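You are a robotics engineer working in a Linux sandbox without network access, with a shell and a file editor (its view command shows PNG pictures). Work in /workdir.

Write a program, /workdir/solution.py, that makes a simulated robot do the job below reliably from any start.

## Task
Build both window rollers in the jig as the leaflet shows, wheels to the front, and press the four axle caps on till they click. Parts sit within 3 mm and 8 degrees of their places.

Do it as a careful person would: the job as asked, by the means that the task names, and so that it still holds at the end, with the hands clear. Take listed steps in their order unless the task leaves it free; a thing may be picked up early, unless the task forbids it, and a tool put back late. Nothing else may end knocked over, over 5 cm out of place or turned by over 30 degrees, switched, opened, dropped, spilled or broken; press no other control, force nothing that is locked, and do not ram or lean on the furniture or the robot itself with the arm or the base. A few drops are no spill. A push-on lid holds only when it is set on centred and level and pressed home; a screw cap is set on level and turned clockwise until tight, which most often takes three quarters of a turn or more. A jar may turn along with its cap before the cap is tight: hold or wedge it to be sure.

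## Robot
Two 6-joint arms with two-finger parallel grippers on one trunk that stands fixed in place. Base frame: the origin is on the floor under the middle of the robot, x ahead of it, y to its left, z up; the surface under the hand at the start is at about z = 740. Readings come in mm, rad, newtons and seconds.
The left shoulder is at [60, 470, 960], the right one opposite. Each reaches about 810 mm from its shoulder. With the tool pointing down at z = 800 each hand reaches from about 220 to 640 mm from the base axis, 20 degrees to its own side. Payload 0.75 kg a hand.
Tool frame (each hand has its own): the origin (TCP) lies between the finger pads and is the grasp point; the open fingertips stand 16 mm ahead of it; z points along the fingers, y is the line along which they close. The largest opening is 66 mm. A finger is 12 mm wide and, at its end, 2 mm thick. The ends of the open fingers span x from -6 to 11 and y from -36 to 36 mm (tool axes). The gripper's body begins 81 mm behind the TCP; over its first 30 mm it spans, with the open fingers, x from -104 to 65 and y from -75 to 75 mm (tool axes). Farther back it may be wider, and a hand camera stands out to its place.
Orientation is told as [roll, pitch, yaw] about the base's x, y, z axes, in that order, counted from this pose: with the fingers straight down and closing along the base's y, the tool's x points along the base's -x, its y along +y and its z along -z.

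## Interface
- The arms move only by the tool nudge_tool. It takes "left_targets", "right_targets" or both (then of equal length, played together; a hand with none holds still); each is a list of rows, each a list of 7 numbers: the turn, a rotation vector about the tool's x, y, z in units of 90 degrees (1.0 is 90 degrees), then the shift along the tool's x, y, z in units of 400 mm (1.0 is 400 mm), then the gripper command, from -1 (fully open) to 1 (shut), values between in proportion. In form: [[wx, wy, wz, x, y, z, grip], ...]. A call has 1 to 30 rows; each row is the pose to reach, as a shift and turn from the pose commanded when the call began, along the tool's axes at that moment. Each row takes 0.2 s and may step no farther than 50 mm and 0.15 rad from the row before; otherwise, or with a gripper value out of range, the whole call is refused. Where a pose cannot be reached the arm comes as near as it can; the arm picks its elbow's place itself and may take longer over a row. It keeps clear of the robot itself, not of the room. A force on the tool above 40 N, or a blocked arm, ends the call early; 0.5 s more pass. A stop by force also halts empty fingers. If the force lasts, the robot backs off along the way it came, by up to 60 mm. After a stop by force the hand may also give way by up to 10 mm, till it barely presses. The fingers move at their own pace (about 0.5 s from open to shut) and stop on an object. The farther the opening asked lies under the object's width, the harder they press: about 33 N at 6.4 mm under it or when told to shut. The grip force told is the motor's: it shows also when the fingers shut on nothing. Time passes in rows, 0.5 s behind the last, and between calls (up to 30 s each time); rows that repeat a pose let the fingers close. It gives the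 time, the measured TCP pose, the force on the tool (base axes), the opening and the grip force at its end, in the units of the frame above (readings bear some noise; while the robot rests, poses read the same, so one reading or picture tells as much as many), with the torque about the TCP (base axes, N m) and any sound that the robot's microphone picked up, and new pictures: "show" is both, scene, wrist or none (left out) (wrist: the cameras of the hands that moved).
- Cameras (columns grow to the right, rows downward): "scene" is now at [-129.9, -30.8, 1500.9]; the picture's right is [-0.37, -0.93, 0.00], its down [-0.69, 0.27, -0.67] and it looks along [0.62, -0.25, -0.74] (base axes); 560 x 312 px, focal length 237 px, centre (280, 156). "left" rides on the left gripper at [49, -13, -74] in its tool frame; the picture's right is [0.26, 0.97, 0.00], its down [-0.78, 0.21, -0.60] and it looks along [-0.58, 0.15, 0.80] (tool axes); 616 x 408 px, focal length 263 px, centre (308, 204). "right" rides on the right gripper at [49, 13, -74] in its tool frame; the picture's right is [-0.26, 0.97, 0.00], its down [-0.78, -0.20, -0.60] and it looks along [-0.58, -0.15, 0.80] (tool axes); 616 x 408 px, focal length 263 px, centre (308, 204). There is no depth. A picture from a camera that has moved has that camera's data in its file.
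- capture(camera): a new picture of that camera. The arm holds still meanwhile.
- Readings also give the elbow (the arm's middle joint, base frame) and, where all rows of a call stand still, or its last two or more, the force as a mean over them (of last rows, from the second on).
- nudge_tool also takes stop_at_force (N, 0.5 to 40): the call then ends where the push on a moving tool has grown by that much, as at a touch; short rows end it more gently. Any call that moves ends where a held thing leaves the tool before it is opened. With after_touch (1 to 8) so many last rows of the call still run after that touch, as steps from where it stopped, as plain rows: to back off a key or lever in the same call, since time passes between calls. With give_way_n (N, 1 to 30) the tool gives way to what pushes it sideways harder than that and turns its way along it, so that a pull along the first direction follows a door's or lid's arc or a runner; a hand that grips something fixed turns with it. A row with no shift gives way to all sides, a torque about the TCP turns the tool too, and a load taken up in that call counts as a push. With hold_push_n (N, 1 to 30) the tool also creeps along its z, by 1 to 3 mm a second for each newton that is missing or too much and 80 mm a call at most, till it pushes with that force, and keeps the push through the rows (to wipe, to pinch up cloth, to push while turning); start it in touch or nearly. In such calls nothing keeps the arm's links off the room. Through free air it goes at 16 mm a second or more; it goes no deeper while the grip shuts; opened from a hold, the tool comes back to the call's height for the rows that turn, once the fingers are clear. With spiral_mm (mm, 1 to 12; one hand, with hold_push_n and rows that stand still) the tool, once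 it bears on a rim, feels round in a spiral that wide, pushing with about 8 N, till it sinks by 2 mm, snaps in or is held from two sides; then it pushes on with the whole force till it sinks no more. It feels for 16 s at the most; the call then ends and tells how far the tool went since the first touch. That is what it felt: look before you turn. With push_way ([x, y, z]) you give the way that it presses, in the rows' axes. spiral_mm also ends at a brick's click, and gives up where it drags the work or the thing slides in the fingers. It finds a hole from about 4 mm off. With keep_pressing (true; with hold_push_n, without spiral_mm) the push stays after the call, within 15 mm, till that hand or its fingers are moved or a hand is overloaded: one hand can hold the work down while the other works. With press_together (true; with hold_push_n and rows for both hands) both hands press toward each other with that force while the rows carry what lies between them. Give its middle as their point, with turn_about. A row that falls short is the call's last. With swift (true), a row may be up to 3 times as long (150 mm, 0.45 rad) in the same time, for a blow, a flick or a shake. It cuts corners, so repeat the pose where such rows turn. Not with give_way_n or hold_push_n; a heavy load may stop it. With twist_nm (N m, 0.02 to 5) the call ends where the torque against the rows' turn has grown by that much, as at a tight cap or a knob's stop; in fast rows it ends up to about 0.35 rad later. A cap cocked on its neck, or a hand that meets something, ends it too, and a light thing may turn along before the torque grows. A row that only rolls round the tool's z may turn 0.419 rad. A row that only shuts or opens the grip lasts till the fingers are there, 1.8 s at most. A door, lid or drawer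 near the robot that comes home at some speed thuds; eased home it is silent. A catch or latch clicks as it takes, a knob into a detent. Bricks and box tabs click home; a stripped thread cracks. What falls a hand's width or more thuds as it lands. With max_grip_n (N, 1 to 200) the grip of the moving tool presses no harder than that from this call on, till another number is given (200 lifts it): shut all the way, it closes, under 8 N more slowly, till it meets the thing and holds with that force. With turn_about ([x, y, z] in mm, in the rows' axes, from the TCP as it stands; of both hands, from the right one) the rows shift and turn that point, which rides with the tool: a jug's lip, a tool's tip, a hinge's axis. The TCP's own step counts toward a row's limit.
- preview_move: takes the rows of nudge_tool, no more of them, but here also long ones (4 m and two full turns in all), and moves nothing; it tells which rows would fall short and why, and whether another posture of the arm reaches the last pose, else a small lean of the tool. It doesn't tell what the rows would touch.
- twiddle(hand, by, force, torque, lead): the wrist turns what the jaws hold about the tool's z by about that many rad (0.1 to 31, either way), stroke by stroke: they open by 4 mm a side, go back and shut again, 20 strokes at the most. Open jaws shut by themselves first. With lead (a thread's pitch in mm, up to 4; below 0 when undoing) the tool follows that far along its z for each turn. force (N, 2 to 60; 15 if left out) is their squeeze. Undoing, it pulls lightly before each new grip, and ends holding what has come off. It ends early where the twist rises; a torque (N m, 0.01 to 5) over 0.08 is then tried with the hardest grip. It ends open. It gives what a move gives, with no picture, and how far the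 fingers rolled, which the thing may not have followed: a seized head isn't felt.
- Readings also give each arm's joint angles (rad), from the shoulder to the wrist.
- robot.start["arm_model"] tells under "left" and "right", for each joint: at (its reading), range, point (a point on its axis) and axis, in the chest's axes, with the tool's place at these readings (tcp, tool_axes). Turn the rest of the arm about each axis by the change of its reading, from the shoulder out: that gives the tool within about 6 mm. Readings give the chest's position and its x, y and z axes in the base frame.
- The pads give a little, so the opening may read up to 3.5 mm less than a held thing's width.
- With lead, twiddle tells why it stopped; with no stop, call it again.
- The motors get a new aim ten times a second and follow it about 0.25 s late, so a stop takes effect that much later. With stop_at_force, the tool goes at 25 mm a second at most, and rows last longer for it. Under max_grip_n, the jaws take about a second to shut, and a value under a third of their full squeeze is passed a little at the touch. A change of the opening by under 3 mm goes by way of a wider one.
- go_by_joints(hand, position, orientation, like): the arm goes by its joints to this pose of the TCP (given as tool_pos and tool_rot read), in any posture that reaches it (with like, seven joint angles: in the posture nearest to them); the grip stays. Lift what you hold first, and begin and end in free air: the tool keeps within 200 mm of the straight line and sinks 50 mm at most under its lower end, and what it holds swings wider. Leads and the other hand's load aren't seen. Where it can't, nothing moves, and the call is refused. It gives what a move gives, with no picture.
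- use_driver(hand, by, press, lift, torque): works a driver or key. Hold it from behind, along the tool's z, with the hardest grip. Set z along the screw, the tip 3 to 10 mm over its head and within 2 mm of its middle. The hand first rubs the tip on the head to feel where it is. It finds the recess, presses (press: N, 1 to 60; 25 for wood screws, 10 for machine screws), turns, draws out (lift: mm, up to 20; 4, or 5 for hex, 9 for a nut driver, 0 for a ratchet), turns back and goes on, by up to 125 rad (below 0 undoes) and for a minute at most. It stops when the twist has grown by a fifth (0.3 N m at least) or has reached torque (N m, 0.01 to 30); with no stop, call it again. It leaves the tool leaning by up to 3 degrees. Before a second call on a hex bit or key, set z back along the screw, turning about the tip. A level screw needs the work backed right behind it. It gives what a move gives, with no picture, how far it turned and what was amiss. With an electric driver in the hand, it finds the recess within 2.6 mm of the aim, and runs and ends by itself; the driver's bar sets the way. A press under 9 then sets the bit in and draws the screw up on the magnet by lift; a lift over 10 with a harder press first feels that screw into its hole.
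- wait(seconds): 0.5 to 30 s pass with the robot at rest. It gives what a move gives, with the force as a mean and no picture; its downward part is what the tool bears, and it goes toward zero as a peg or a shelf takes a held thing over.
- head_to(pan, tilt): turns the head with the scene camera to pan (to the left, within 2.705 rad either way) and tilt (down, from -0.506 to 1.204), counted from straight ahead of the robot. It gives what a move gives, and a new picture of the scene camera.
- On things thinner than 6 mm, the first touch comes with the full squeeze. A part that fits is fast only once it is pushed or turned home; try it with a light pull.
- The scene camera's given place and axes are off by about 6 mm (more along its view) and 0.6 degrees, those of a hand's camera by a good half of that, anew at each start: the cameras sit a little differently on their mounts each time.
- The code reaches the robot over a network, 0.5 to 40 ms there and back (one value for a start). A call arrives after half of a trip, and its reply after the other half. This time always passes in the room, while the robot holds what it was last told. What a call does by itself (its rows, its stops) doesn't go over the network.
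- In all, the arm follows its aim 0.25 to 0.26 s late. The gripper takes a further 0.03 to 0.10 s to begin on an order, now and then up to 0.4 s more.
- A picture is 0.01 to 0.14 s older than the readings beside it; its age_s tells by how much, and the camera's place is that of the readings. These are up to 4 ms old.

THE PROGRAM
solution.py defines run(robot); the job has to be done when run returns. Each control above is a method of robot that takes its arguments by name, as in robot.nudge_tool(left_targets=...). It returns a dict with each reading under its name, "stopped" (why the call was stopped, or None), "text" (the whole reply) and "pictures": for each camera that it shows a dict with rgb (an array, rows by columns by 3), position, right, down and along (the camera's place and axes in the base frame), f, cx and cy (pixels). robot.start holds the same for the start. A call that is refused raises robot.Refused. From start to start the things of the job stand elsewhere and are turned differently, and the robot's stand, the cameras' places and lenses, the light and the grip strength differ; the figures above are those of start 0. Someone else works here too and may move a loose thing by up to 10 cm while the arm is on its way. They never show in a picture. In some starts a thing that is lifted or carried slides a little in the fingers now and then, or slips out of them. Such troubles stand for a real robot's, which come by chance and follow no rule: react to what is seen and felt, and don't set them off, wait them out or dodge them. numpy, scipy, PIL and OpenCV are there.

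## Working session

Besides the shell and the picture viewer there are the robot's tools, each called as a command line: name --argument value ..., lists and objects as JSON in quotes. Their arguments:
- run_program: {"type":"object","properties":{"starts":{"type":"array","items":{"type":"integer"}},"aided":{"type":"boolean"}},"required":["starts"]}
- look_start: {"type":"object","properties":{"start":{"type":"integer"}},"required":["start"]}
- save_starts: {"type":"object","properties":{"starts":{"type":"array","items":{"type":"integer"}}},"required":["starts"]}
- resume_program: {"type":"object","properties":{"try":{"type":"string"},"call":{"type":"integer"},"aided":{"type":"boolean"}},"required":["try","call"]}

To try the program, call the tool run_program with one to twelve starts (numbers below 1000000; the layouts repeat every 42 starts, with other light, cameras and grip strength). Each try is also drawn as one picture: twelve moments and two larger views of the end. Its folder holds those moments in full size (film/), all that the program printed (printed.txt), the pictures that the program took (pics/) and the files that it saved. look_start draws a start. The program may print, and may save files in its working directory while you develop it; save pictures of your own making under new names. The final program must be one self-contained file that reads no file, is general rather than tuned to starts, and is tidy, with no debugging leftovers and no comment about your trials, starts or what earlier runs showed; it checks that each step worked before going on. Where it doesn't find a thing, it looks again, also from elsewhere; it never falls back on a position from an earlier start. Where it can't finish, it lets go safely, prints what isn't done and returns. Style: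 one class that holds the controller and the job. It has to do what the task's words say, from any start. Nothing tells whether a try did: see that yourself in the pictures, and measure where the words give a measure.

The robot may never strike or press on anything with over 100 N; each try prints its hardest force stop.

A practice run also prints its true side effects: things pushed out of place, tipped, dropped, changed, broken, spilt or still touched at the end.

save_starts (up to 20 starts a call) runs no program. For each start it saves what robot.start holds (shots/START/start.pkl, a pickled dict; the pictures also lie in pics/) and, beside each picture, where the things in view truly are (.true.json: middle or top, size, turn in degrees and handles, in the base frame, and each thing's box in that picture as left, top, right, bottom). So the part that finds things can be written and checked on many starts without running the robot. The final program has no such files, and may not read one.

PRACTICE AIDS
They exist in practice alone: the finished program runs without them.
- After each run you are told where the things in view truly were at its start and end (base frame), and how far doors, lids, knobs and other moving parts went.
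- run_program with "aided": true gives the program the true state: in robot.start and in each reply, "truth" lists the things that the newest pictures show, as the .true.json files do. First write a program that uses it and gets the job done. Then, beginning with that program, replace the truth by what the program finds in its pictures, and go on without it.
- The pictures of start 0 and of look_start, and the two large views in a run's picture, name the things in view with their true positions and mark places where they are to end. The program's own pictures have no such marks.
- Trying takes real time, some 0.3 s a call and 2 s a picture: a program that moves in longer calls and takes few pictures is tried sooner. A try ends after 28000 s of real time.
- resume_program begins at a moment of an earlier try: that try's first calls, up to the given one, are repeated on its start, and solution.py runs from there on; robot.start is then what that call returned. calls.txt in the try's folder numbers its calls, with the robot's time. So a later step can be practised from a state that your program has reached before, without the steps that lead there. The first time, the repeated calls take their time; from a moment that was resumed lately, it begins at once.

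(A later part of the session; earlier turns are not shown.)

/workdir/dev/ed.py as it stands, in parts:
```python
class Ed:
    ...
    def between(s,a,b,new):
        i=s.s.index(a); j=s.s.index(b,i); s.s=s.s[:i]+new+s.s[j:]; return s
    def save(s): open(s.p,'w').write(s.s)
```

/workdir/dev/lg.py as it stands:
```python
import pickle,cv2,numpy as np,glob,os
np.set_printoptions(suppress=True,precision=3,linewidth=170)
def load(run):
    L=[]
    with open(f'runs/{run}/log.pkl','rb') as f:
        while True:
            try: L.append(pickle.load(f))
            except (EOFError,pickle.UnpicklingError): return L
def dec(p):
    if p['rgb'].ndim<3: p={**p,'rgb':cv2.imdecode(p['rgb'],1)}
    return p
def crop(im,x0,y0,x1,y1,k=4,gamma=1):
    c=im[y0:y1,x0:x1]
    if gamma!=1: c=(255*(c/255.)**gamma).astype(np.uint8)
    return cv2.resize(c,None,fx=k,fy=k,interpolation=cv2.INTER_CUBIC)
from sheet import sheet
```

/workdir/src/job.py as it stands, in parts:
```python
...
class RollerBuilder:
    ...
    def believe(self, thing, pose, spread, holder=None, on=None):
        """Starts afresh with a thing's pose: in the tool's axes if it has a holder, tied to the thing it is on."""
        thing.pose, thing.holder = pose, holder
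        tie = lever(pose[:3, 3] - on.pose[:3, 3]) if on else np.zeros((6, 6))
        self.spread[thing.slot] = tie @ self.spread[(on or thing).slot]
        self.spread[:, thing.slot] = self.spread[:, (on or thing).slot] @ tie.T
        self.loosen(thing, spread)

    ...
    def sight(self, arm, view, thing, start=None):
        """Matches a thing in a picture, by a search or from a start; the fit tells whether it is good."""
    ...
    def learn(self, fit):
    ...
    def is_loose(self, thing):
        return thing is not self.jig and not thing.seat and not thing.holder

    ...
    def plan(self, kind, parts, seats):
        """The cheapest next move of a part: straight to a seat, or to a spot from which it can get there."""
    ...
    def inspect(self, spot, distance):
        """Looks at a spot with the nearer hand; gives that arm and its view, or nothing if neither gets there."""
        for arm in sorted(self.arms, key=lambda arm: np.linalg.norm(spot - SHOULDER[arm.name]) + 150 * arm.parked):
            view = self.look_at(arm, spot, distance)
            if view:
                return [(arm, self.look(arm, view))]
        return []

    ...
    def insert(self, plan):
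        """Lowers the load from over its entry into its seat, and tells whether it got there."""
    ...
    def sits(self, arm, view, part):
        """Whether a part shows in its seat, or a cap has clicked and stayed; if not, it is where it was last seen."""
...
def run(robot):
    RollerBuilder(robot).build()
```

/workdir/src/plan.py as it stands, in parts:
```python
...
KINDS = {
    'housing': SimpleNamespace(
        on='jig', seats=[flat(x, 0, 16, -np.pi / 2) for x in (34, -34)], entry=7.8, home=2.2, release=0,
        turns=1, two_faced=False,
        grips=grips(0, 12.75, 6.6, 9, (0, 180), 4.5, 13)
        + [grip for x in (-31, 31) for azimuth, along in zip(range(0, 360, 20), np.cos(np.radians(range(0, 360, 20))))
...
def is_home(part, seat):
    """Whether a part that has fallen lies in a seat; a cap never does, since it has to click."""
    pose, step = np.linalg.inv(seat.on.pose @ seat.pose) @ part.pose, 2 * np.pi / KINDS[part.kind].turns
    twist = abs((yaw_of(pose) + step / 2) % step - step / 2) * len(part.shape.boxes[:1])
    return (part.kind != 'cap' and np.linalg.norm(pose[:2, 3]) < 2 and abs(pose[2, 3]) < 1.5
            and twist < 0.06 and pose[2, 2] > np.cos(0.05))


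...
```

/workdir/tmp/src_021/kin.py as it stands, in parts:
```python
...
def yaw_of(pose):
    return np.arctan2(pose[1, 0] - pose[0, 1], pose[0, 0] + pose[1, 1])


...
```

run_program --starts '[318,319,320,321,322,323,324,325]'

```text
start 318: the program ran to its end; ended at 992 s after 499 calls; force stops 0; side effects: none; picture: runs/024_start318/film.png
truly, at the start (base frame, mm): roller housing middle [511.0, 250.0, 753.0], turned -91.0 degrees; red spacer middle [276.0, 76.0, 745.0], turned -11.0 degrees; gold cover plate middle [545.0, -153.0, 749.0], turned -82.0 degrees; nylon wheel middle [390.0, 264.0, 745.0], turned 89.0 degrees; nylon wheel middle [363.0, 197.0, 745.0], turned 101.0 degrees; roller housing middle [439.0, 209.0, 753.0], turned -91.0 degrees; red spacer middle [278.0, 258.0, 745.0], turned -75.0 degrees; gold cover plate middle [351.0, -33.0, 749.0], turned 139.0 degrees; nylon wheel middle [379.0, 312.0, 745.0], turned -96.0 degrees; nylon wheel middle [277.0, 146.0, 745.0], turned 80.0 degrees; black axle cap middle [446.0, -133.0, 746.0], turned 67.0 degrees; black axle cap middle [430.0, -190.0, 746.0], turned -53.0 degrees; black axle cap middle [281.0, -111.0, 746.0], turned 70.0 degrees; black axle cap middle [345.0, -143.0, 746.0], turned -107.0 degrees; clear filter housing middle [440.0, 404.0, 802.0], turned 90.0 degrees; clear filter housing middle [388.0, 489.0, 802.0], turned 90.0 degrees
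truly, at the end (base frame, mm): roller housing middle [451.0, 45.0, 769.0], turned -90.0 degrees; gold cover plate middle [518.0, 45.0, 780.0], turned -90.0 degrees; nylon wheel middle [443.0, 14.0, 765.0], turned -75.0 degrees; gold cover plate middle [451.0, 45.0, 780.0], turned -90.0 degrees; nylon wheel middle [512.0, 14.0, 765.0], turned 115.0 degrees; nylon wheel middle [443.0, 76.0, 765.0], turned -39.0 degrees; black axle cap middle [444.0, 14.0, 780.0], turned -160.0 degrees; black axle cap middle [444.0, 76.0, 780.0], turned 111.0 degrees; black axle cap middle [512.0, 14.0, 780.0], turned -75.0 degrees; clear filter housing middle [388.0, 489.0, 802.0], turned 90.0 degrees; swan neck spout middle [300.0, 477.0, 810.0], turned -90.0 degrees; clear filter housing middle [440.0, 404.0, 802.0], turned 90.0 degrees; clear filter housing middle [515.0, 472.0, 802.0], turned 90.0 degrees; grey inlet elbow middle [313.0, 617.0, 755.0], turned -75.0 degrees; red flow knob middle [386.0, 599.0, 750.0], turned -90.0 degrees; water filter base middle [495.0, 660.0, 767.0], turned -90.0 degrees
truly, parts that move: light switch rocker turns from -7 (shut) to 7 (open) degrees: 7 at the start, 7 to 7 on the way, 7 at the end
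That did not work: the spacer slipped out (test)
That did not work: the plate slipped out (test)
Both rollers are built.

start 319: the program ran to its end; ended at 1122 s after 551 calls; force stops 0; side effects: none; picture: runs/024_start319/film.png
truly, at the start (base frame, mm): roller housing middle [580.0, 131.0, 753.0], turned -86.0 degrees; red spacer middle [355.0, -16.0, 745.0], turned -47.0 degrees; gold cover plate middle [582.0, -217.0, 749.0], turned -93.0 degrees; nylon wheel middle [420.0, 201.0, 745.0], turned 119.0 degrees; nylon wheel middle [338.0, 41.0, 745.0], turned 110.0 degrees; roller housing middle [475.0, 178.0, 753.0], turned -92.0 degrees; red spacer middle [438.0, -132.0, 745.0], turned 84.0 degrees; gold cover plate middle [497.0, -260.0, 749.0], turned -93.0 degrees; nylon wheel middle [412.0, 257.0, 745.0], turned 108.0 degrees; nylon wheel middle [416.0, 116.0, 745.0], turned -8.0 degrees; black axle cap middle [364.0, -110.0, 746.0], turned 93.0 degrees; black axle cap middle [411.0, -302.0, 746.0], turned 38.0 degrees; black axle cap middle [411.0, -182.0, 746.0], turned 94.0 degrees; black axle cap middle [330.0, -121.0, 746.0], turned -10.0 degrees; clear filter housing middle [490.0, 304.0, 802.0], turned 90.0 degrees; clear filter housing middle [438.0, 389.0, 802.0], turned 90.0 degrees
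truly, at the end (base frame, mm): roller housing middle [500.0, -55.0, 769.0], turned -90.0 degrees; red spacer middle [498.0, -55.0, 765.0], turned -90.0 degrees; gold cover plate middle [500.0, -55.0, 780.0], turned -90.0 degrees; nylon wheel middle [493.0, -24.0, 765.0], turned 92.0 degrees; roller housing middle [569.0, -55.0, 769.0], turned -90.0 degrees; red spacer middle [565.0, -55.0, 765.0], turned 91.0 degrees; gold cover plate middle [569.0, -55.0, 780.0], turned -90.0 degrees; nylon wheel middle [493.0, -86.0, 765.0], turned -41.0 degrees; nylon wheel middle [561.0, -24.0, 765.0], turned -38.0 degrees; black axle cap middle [562.0, -86.0, 780.0], turned -71.0 degrees; black axle cap middle [493.0, -24.0, 780.0], turned -159.0 degrees; black axle cap middle [562.0, -24.0, 780.0], turned -116.0 degrees; black axle cap middle [493.0, -86.0, 780.0], turned -160.0 degrees; swan neck spout middle [350.0, 377.0, 810.0], turned -90.0 degrees; clear filter housing middle [438.0, 389.0, 802.0], turned 90.0 degrees; grey inlet elbow middle [363.0, 517.0, 755.0], turned -75.0 degrees
That did not work: the spacer slipped out (test)
That did not work: no way to take a spacer
That did not work: the plate slipped out (test)
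Both rollers are built.

start 320: the program ran to its end; ended at 1419 s after 656 calls; force stops 0; side effects: none; picture: runs/024_start320/film.png
truly, at the start (base frame, mm): roller housing middle [590.0, 55.0, 753.0], turned -86.0 degrees; red spacer middle [398.0, -176.0, 745.0], turned -92.0 degrees; gold cover plate middle [545.0, -312.0, 749.0], turned -68.0 degrees; nylon wheel middle [351.0, -1.0, 745.0], turned 50.0 degrees; nylon wheel middle [527.0, 98.0, 745.0], turned 90.0 degrees; roller housing middle [608.0, 172.0, 753.0], turned 155.0 degrees; red spacer middle [466.0, 84.0, 745.0], turned 40.0 degrees; gold cover plate middle [317.0, -319.0, 749.0], turned -100.0 degrees; nylon wheel middle [445.0, 147.0, 745.0], turned 71.0 degrees; nylon wheel middle [339.0, -65.0, 745.0], turned 104.0 degrees; black axle cap middle [358.0, -203.0, 746.0], turned 84.0 degrees; black axle cap middle [431.0, -307.0, 746.0], turned 64.0 degrees; black axle cap middle [473.0, -228.0, 746.0], turned 55.0 degrees; black axle cap middle [404.0, -359.0, 746.0], turned 128.0 degrees; clear filter housing middle [490.0, 255.0, 802.0], turned 90.0 degrees; clear filter housing middle [438.0, 340.0, 802.0], turned 90.0 degrees
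truly, at the end (base frame, mm): roller housing middle [501.0, -105.0, 769.0], turned -90.0 degrees; red spacer middle [533.0, -129.0, 769.0], turned 19.0 degrees; gold cover plate middle [545.0, -312.0, 749.0], turned -68.0 degrees; roller housing middle [569.0, -105.0, 769.0], turned -90.0 degrees; red spacer middle [466.0, 84.0, 745.0], turned 40.0 degrees; gold cover plate middle [317.0, -319.0, 749.0], turned -100.0 degrees; nylon wheel middle [561.0, -74.0, 765.0], turned 100.0 degrees; nylon wheel middle [562.0, -136.0, 765.0], turned -136.0 degrees; black axle cap middle [358.0, -203.0, 746.0], turned 84.0 degrees; black axle cap middle [431.0, -307.0, 746.0], turned 64.0 degrees; black axle cap middle [473.0, -228.0, 746.0], turned 55.0 degrees; black axle cap middle [404.0, -359.0, 746.0], turned 128.0 degrees; swan neck spout middle [350.0, 327.0, 810.0], turned -90.0 degrees; grey inlet elbow middle [363.0, 467.0, 755.0], turned -75.0 degrees; clear filter housing middle [438.0, 340.0, 802.0], turned 90.0 degrees; red flow knob middle [436.0, 450.0, 750.0], turned -90.0 degrees
That did not work: the housing does not go in
That did not work: a wheel is not where it was seen
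That did not work: the spacer slipped out (test)
That did not work: no way to take a spacer
That did not work: no way to take a spacer
That did not work: no way to take a spacer
That did not work: no way to take a spacer
That did not work: no way to take a spacer
That did not work: no way to take a spacer
That did not work: no way to take a spacer
That did not work: no way to take a spacer
That did not work: no way to take a spacer
Not done: 2 of the spacers, and all that comes after them in the leaflet

start 321: the program ran to its end; ended at 1381 s after 675 calls; force stops 0; side effects: none; picture: runs/024_start321/film.png
truly, at the start (base frame, mm): roller housing middle [470.0, 24.0, 753.0], turned -141.0 degrees; red spacer middle [441.0, -116.0, 745.0], turned 71.0 degrees; gold cover plate middle [630.0, -244.0, 749.0], turned -93.0 degrees; nylon wheel middle [451.0, 200.0, 745.0], turned 89.0 degrees; nylon wheel middle [598.0, 121.0, 745.0], turned -59.0 degrees; roller housing middle [544.0, 167.0, 753.0], turned 88.0 degrees; red spacer middle [392.0, -140.0, 745.0], turned -73.0 degrees; gold cover plate middle [548.0, -212.0, 749.0], turned -126.0 degrees; nylon wheel middle [451.0, 278.0, 745.0], turned -43.0 degrees; nylon wheel middle [378.0, 96.0, 745.0], turned 111.0 degrees; black axle cap middle [447.0, -225.0, 746.0], turned 97.0 degrees; black axle cap middle [448.0, -192.0, 746.0], turned 85.0 degrees; black axle cap middle [468.0, -265.0, 746.0], turned 87.0 degrees; clear filter housing middle [540.0, 305.0, 802.0], turned 90.0 degrees; swan neck spout middle [400.0, 377.0, 810.0], turned -90.0 degrees; clear filter housing middle [488.0, 390.0, 802.0], turned 90.0 degrees
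truly, at the end (base frame, mm): roller housing middle [551.0, -55.0, 769.0], turned -90.0 degrees; red spacer middle [616.0, -53.0, 765.0], turned 90.0 degrees; gold cover plate middle [551.0, -55.0, 780.0], turned -91.0 degrees; nylon wheel middle [612.0, -85.0, 765.0], turned 104.0 degrees; nylon wheel middle [612.0, -23.0, 765.0], turned -13.0 degrees; roller housing middle [619.0, -54.0, 769.0], turned -90.0 degrees; gold cover plate middle [619.0, -53.0, 780.0], turned -90.0 degrees; nylon wheel middle [544.0, -24.0, 765.0], turned 177.0 degrees; nylon wheel middle [544.0, -86.0, 765.0], turned 81.0 degrees; black axle cap middle [544.0, -86.0, 780.0], turned -52.0 degrees; black axle cap middle [612.0, -85.0, 780.0], turned -131.0 degrees; black axle cap middle [544.0, -24.0, 780.0], turned -107.0 degrees; swan neck spout middle [400.0, 377.0, 810.0], turned -90.0 degrees; clear filter housing middle [488.0, 390.0, 802.0], turned 90.0 degrees; grey inlet elbow middle [413.0, 517.0, 755.0], turned -75.0 degrees; red flow knob middle [486.0, 500.0, 750.0], turned -90.0 degrees
That did not work: a housing is not where it was seen
That did not work: the spacer slipped out (test)
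That did not work: the plate slipped out (test)
Both rollers are built.

start 322: the program ran to its end; ended at 1428 s after 638 calls; force stops 0; side effects: none; picture: runs/024_start322/film.png
truly, at the start (base frame, mm): roller housing middle [683.0, 237.0, 753.0], turned 150.0 degrees; red spacer middle [468.0, -304.0, 745.0], turned 7.0 degrees; gold cover plate middle [637.0, -250.0, 749.0], turned -106.0 degrees; nylon wheel middle [560.0, 116.0, 745.0], turned 52.0 degrees; nylon wheel middle [482.0, 99.0, 745.0], turned 85.0 degrees; roller housing middle [438.0, 12.0, 753.0], turned 33.0 degrees; red spacer middle [464.0, -125.0, 745.0], turned 98.0 degrees; gold cover plate middle [573.0, -264.0, 749.0], turned -93.0 degrees; nylon wheel middle [435.0, 180.0, 745.0], turned 65.0 degrees; nylon wheel middle [523.0, 174.0, 745.0], turned -43.0 degrees; black axle cap middle [562.0, -169.0, 746.0], turned 76.0 degrees; black axle cap middle [489.0, -197.0, 746.0], turned 86.0 degrees; black axle cap middle [394.0, -100.0, 746.0], turned 65.0 degrees; black axle cap middle [418.0, -273.0, 746.0], turned -5.0 degrees; clear filter housing middle [540.0, 304.0, 802.0], turned 90.0 degrees; swan neck spout middle [400.0, 377.0, 810.0], turned -90.0 degrees
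truly, at the end (base frame, mm): roller housing middle [619.0, -55.0, 769.0], turned -90.0 degrees; red spacer middle [585.0, -2.0, 761.0], turned -98.0 degrees; gold cover plate middle [637.0, -250.0, 749.0], turned -106.0 degrees; nylon wheel middle [544.0, -85.0, 765.0], turned 37.0 degrees; roller housing middle [551.0, -55.0, 769.0], turned -90.0 degrees; red spacer middle [547.0, -54.0, 765.0], turned 91.0 degrees; gold cover plate middle [573.0, -264.0, 749.0], turned -93.0 degrees; nylon wheel middle [543.0, -24.0, 765.0], turned -40.0 degrees; black axle cap middle [394.0, -100.0, 746.0], turned 65.0 degrees; black axle cap middle [418.0, -273.0, 746.0], turned -5.0 degrees; swan neck spout middle [400.0, 377.0, 810.0], turned -90.0 degrees; clear filter housing middle [488.0, 389.0, 802.0], turned 90.0 degrees; grey inlet elbow middle [413.0, 517.0, 755.0], turned -75.0 degrees; red flow knob middle [486.0, 499.0, 750.0], turned -90.0 degrees; orange sealing ring middle [411.0, 630.0, 743.0], turned 90.0 degrees; clear filter housing middle [540.0, 304.0, 802.0], turned 90.0 degrees
That did not work: the spacer slipped out (test)
That did not work: no way to take a spacer
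That did not work: no way to take a spacer
That did not work: no way to take a spacer
That did not work: no way to take a spacer
That did not work: no way to take a spacer
That did not work: no way to take a spacer
That did not work: no way to take a spacer
That did not work: no way to take a spacer
That did not work: no way to take a spacer
Not done: 1 of the spacers, and all that comes after them in the leaflet

start 323: the program ran to its end; ended at 1146 s after 569 calls; force stops 0; side effects: none; picture: runs/024_start323/film.png
truly, at the start (base frame, mm): roller housing middle [522.0, 57.0, 753.0], turned 3.0 degrees; red spacer middle [368.0, 73.0, 745.0], turned -168.0 degrees; gold cover plate middle [576.0, -271.0, 749.0], turned -78.0 degrees; nylon wheel middle [455.0, 238.0, 745.0], turned 99.0 degrees; nylon wheel middle [446.0, 155.0, 745.0], turned 101.0 degrees; roller housing middle [555.0, 180.0, 753.0], turned 88.0 degrees; red spacer middle [361.0, -105.0, 745.0], turned 138.0 degrees; gold cover plate middle [481.0, -278.0, 749.0], turned 103.0 degrees; nylon wheel middle [365.0, 231.0, 745.0], turned 175.0 degrees; nylon wheel middle [391.0, 120.0, 745.0], turned 91.0 degrees; black axle cap middle [429.0, -162.0, 746.0], turned 81.0 degrees; black axle cap middle [423.0, -207.0, 746.0], turned 95.0 degrees; black axle cap middle [405.0, -119.0, 746.0], turned 98.0 degrees; black axle cap middle [367.0, -321.0, 746.0], turned 74.0 degrees; clear filter housing middle [490.0, 304.0, 802.0], turned 90.0 degrees; swan neck spout middle [350.0, 377.0, 810.0], turned -90.0 degrees
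truly, at the end (base frame, mm): roller housing middle [500.0, -55.0, 769.0], turned -90.0 degrees; gold cover plate middle [568.0, -55.0, 780.0], turned -90.0 degrees; nylon wheel middle [493.0, -86.0, 765.0], turned -23.0 degrees; nylon wheel middle [562.0, -86.0, 765.0], turned -36.0 degrees; roller housing middle [569.0, -55.0, 769.0], turned -90.0 degrees; gold cover plate middle [500.0, -54.0, 780.0], turned -90.0 degrees; nylon wheel middle [493.0, -24.0, 765.0], turned -51.0 degrees; nylon wheel middle [561.0, -24.0, 765.0], turned 75.0 degrees; black axle cap middle [493.0, -24.0, 780.0], turned -130.0 degrees; black axle cap middle [493.0, -86.0, 780.0], turned -117.0 degrees; black axle cap middle [562.0, -24.0, 780.0], turned -170.0 degrees; black axle cap middle [562.0, -86.0, 780.0], turned -122.0 degrees; swan neck spout middle [350.0, 377.0, 810.0], turned -90.0 degrees; clear filter housing middle [438.0, 389.0, 802.0], turned 90.0 degrees; grey inlet elbow middle [363.0, 517.0, 755.0], turned -75.0 degrees; red flow knob middle [436.0, 499.0, 750.0], turned -90.0 degrees
That did not work: the spacer slipped out (test)
That did not work: the plate slipped out (test)
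Both rollers are built.

start 324: the program ran to its end; ended at 1168 s after 580 calls; force stops 0; side effects: none; picture: runs/024_start324/film.png
truly, at the start (base frame, mm): roller housing middle [348.0, 368.0, 753.0], turned -49.0 degrees; red spacer middle [331.0, 20.0, 745.0], turned 125.0 degrees; gold cover plate middle [471.0, -162.0, 749.0], turned -128.0 degrees; nylon wheel middle [469.0, 334.0, 745.0], turned -122.0 degrees; nylon wheel middle [406.0, 232.0, 745.0], turned 82.0 degrees; roller housing middle [515.0, 219.0, 753.0], turned -131.0 degrees; red spacer middle [261.0, 15.0, 745.0], turned -50.0 degrees; gold cover plate middle [344.0, 123.0, 749.0], turned 44.0 degrees; nylon wheel middle [328.0, 283.0, 745.0], turned 93.0 degrees; nylon wheel middle [309.0, 214.0, 745.0], turned 67.0 degrees; black axle cap middle [397.0, -121.0, 746.0], turned 52.0 degrees; black axle cap middle [387.0, -169.0, 746.0], turned 98.0 degrees; black axle cap middle [350.0, -138.0, 746.0], turned 123.0 degrees; black axle cap middle [307.0, -39.0, 746.0], turned 90.0 degrees; clear filter housing middle [440.0, 404.0, 802.0], turned 90.0 degrees; clear filter housing middle [515.0, 472.0, 802.0], turned 90.0 degrees
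truly, at the end (base frame, mm): roller housing middle [451.0, 45.0, 769.0], turned -90.0 degrees; gold cover plate middle [519.0, 46.0, 780.0], turned -90.0 degrees; nylon wheel middle [444.0, 14.0, 765.0], turned 88.0 degrees; nylon wheel middle [511.0, 77.0, 765.0], turned -138.0 degrees; roller housing middle [519.0, 46.0, 769.0], turned -90.0 degrees; gold cover plate middle [450.0, 44.0, 780.0], turned -91.0 degrees; nylon wheel middle [512.0, 15.0, 765.0], turned -143.0 degrees; black axle cap middle [512.0, 15.0, 780.0], turned -52.0 degrees; black axle cap middle [444.0, 14.0, 780.0], turned -87.0 degrees; black axle cap middle [512.0, 77.0, 780.0], turned 104.0 degrees; clear filter housing middle [388.0, 489.0, 802.0], turned 90.0 degrees; swan neck spout middle [300.0, 477.0, 810.0], turned -90.0 degrees; clear filter housing middle [440.0, 404.0, 802.0], turned 90.0 degrees; clear filter housing middle [515.0, 472.0, 802.0], turned 90.0 degrees; grey inlet elbow middle [313.0, 617.0, 755.0], turned -75.0 degrees; red flow knob middle [386.0, 599.0, 750.0], turned -90.0 degrees
truly, parts that move: light switch rocker turns from -7 (shut) to 7 (open) degrees: 7 at the start, 7 to 7 on the way, 7 at the end
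That did not work: the spacer slipped out (test)
That did not work: the spacer is not in the fingers
That did not work: a spacer is not where it was seen
That did not work: the plate slipped out (test)
That did not work: a plate is not where it was seen
Both rollers are built.

start 325: the program ran to its end; ended at 1320 s after 594 calls; force stops 0; side effects: none; picture: runs/024_start325/film.png
truly, at the start (base frame, mm): roller housing middle [508.0, 234.0, 753.0], turned -13.0 degrees; red spacer middle [376.0, 269.0, 745.0], turned -62.0 degrees; gold cover plate middle [520.0, -272.0, 749.0], turned -82.0 degrees; nylon wheel middle [339.0, 47.0, 745.0], turned 67.0 degrees; nylon wheel middle [431.0, 122.0, 745.0], turned 120.0 degrees; roller housing middle [319.0, -35.0, 753.0], turned -150.0 degrees; red spacer middle [528.0, 138.0, 745.0], turned -118.0 degrees; gold cover plate middle [445.0, -265.0, 749.0], turned -88.0 degrees; nylon wheel middle [373.0, 199.0, 745.0], turned 97.0 degrees; nylon wheel middle [306.0, 107.0, 745.0], turned 106.0 degrees; black axle cap middle [360.0, -160.0, 746.0], turned -38.0 degrees; black axle cap middle [328.0, -245.0, 746.0], turned 82.0 degrees; black axle cap middle [342.0, -202.0, 746.0], turned 89.0 degrees; black axle cap middle [293.0, -249.0, 746.0], turned 105.0 degrees; clear filter housing middle [440.0, 304.0, 802.0], turned 90.0 degrees; clear filter housing middle [388.0, 389.0, 802.0], turned 90.0 degrees
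truly, at the end (base frame, mm): roller housing middle [451.0, -54.0, 769.0], turned -90.0 degrees; red spacer middle [448.0, -54.0, 765.0], turned -90.0 degrees; gold cover plate middle [520.0, -272.0, 749.0], turned -82.0 degrees; nylon wheel middle [512.0, -85.0, 765.0], turned 54.0 degrees; nylon wheel middle [443.0, -85.0, 765.0], turned 29.0 degrees; roller housing middle [519.0, -54.0, 769.0], turned -90.0 degrees; red spacer middle [516.0, -54.0, 765.0], turned 90.0 degrees; gold cover plate middle [445.0, -265.0, 749.0], turned -88.0 degrees; nylon wheel middle [512.0, -23.0, 765.0], turned -55.0 degrees; nylon wheel middle [443.0, -23.0, 765.0], turned -44.0 degrees; black axle cap middle [328.0, -245.0, 746.0], turned 82.0 degrees; clear filter housing middle [388.0, 389.0, 802.0], turned 90.0 degrees; swan neck spout middle [300.0, 377.0, 810.0], turned -90.0 degrees; grey inlet elbow middle [313.0, 517.0, 755.0], turned -75.0 degrees; red flow knob middle [386.0, 499.0, 750.0], turned -90.0 degrees; clear filter housing middle [440.0, 304.0, 802.0], turned 90.0 degrees
That did not work: the spacer slipped out (test)
That did not work: no way to take a spacer
That did not work: no way to take a spacer
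That did not work: no way to take a spacer
That did not work: no way to take a spacer
That did not work: no way to take a spacer
That did not work: no way to take a spacer
That did not work: no way to take a spacer
That did not work: no way to take a spacer
That did not work: no way to take a spacer
Not done: 1 of the spacers, and all that comes after them in the leaflet
```

```bash
cd /workdir; for s in 319 320 322 325; do echo "== $s"; grep -E "DROP|UNEARTH" runs/024_start$s/trace.txt | cut -c1-150 | awk '{$1=$1};1' | head -5; done; python3 - <<'EOF'
import sys,subprocess,re; sys.path.insert(0,'dev')
import cv2,numpy as np
ims=[]
for s in (320,322,325):
    n=[int(l.split()[0]) for l in open(f'runs/024_start{s}/trace.txt') if 'UNEARTH' in l and 'array' in l]
    n=n[0]
    subprocess.run(['python3','dev/vw.py',f'024_start{s}',str(n-4),str(n-2),'-r']); ims.append(cv2.imread('view/v.png'))
cv2.imwrite('view/v.png',cv2.resize(np.vstack(ims),None,fx=.8,fy=.8,interpolation=cv2.INTER_AREA))
EOF
```

```text
== 319
247 DROP spacer 2 [495. -52.9 777.2 90.3] seat [495.6 -52.7 767.4 90.4]
286 UNEARTH (array([497. , -53. , 760.9, -89.8]), 'tilt 6')
321 UNEARTH (array([495.9, -52.7, 761.5, 90.6]), 'tilt 0')
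368 DROP plate 0 [440. -55.9 811. -90.4] seat [498.7 -52.7 770.8 -89.7]
== 320
351 DROP spacer 0 [ 552.4 -110.1 811.9 90.3] seat [ 567. -103.1 767. -89.6]
387 UNEARTH (array([ 536.5, -132.7, 767.8, -148.4]), 'tilt 87')
420 UNEARTH (array([ 534. , -124.5, 771.6, -171.4]), 'tilt 91')
453 UNEARTH (array([ 534. , -124.7, 772. , -169.5]), 'tilt 92')
486 UNEARTH (array([ 536.9, -133.5, 770.9, -149.7]), 'tilt 88')
== 322
315 DROP spacer 0 [578.8 -5.8 811.6 -91. ] seat [615.7 -58.5 767.4 -90.6]
353 UNEARTH (array([585.9, -5.5, 755.7, 81.7]), 'tilt 1')
388 UNEARTH (array([585.8, -5.3, 755.9, 82.4]), 'tilt 1')
423 UNEARTH (array([585.5, -5.4, 756.3, 81.9]), 'tilt 2')
458 UNEARTH (array([585.6, -5.2, 756.1, 82.1]), 'tilt 1')
== 325
272 DROP spacer 1 [521.8 -53.8 804.8 -90. ] seat [521.4 -53.6 767.4 90.3]
309 UNEARTH (array([519.1, -54.2, 763.1, 89.7]), 'tilt 6')
344 UNEARTH (array([520.5, -54.4, 762.3, 90.2]), 'tilt 1')
379 UNEARTH (array([519. , -53.6, 762. , 90.1]), 'tilt 7')
414 UNEARTH (array([519.5, -53.2, 763.5, 90.1]), 'tilt 4')Traceback (most recent call last):
  File "/workdir/dev/vw.py", line 22, in <module>
    cv2.imwrite('view/v.png',np.vstack([np.hstack(ims[i:i+c]) for i in range(0,len(ims),c)])[...,::-1])
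                             ~~~~~~~~~^^^^^^^^^^^^^^^^^^^^^^^^^^^^^^^^^^^^^^^^^^^^^^^^^^^^^^
    return _nx.concatenate(arrs, 0, dtype=dtype, casting=casting)
           ~~~~~~~~~~~~~~~^^^^^^^^^^^^^^^^^^^^^^^^^^^^^^^^^^^^^^^
ValueError: need at least one array to concatenate
```

View /workdir/view/v.png

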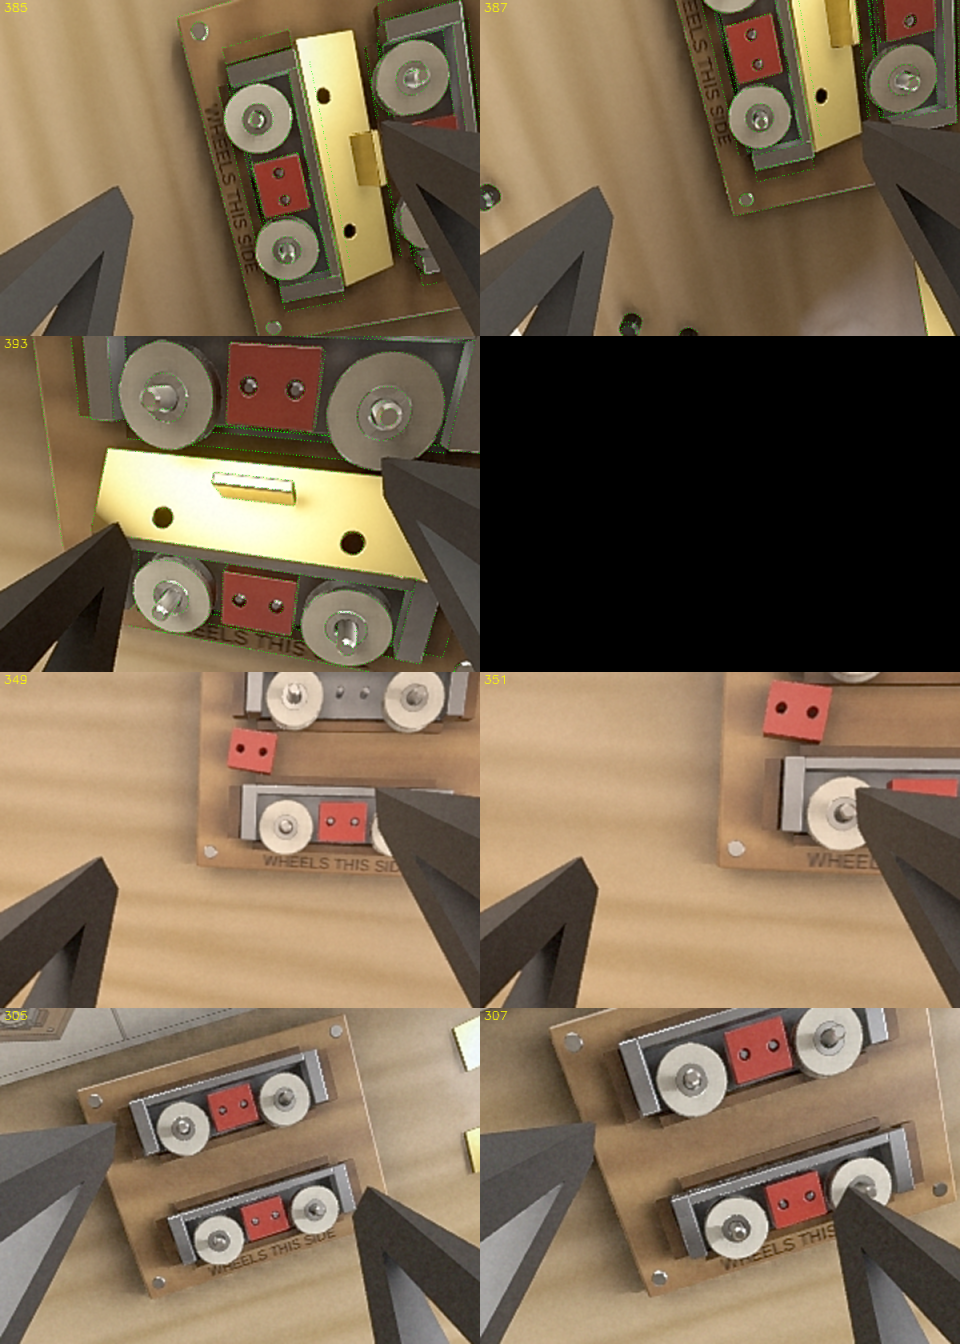

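```bash
cd /workdir && python3 - <<'EOF'
import sys; sys.path.insert(0,'dev')
from ed import Ed
p=Ed('plan.py')
p.between('''def is_home(''','''def tip_height''','''def is_near(part, seat):
    """Whether a part that has fallen might lie in a seat."""
    pose, step = np.linalg.inv(seat.on.pose @ seat.pose) @ part.pose, 2 * np.pi / KINDS[part.kind].turns
    twist = abs((yaw_of(pose) + step / 2) % step - step / 2) * len(part.shape.boxes[:1])
    return np.linalg.norm(pose[:3, 3] / (3, 3, 5)) < 1 and twist < 0.08 and pose[2, 2] > 0.98


''')
p.save()
j=Ed('job.py')
j.between('''        if part.kind == 'cap':
            return self.clicks >= sum''','''    def check_seat''','''        fit = self.sight(arm, view, part)
        if part.kind == 'cap':
            if self.clicks >= sum(thing.kind == 'cap' and not self.is_loose(thing) for thing in self.things):
                return True
        elif fit and fit.surprise < 4 and fit.score > max(0.38, part.score - 0.12):
            self.learn(fit)
            return True
        self.believe(part, seen, [2, 2, 3, 0.06, 0.06, 0.04], on=part.seat.on)
        return False

    def has_landed(self, part, seat):
        """Whether a part that has fallen sits in this seat."""
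        for arm, view in self.inspect(part.pose[:3, 3], 70) if is_near(part, seat) else ():
            part.seat = seat
            if not self.sits(arm, view, part):
                part.seat = None
        return part.seat is seat

''')
j.between('''        for seat in seats:
            if is_home''','''        plan = self.plan(kind''','''        if any(self.has_landed(parts[0], seat) for seat in seats):
            return
''')
j.save()
EOF
./build.sh dev/long.py
```

```text
1683 solution.py
```

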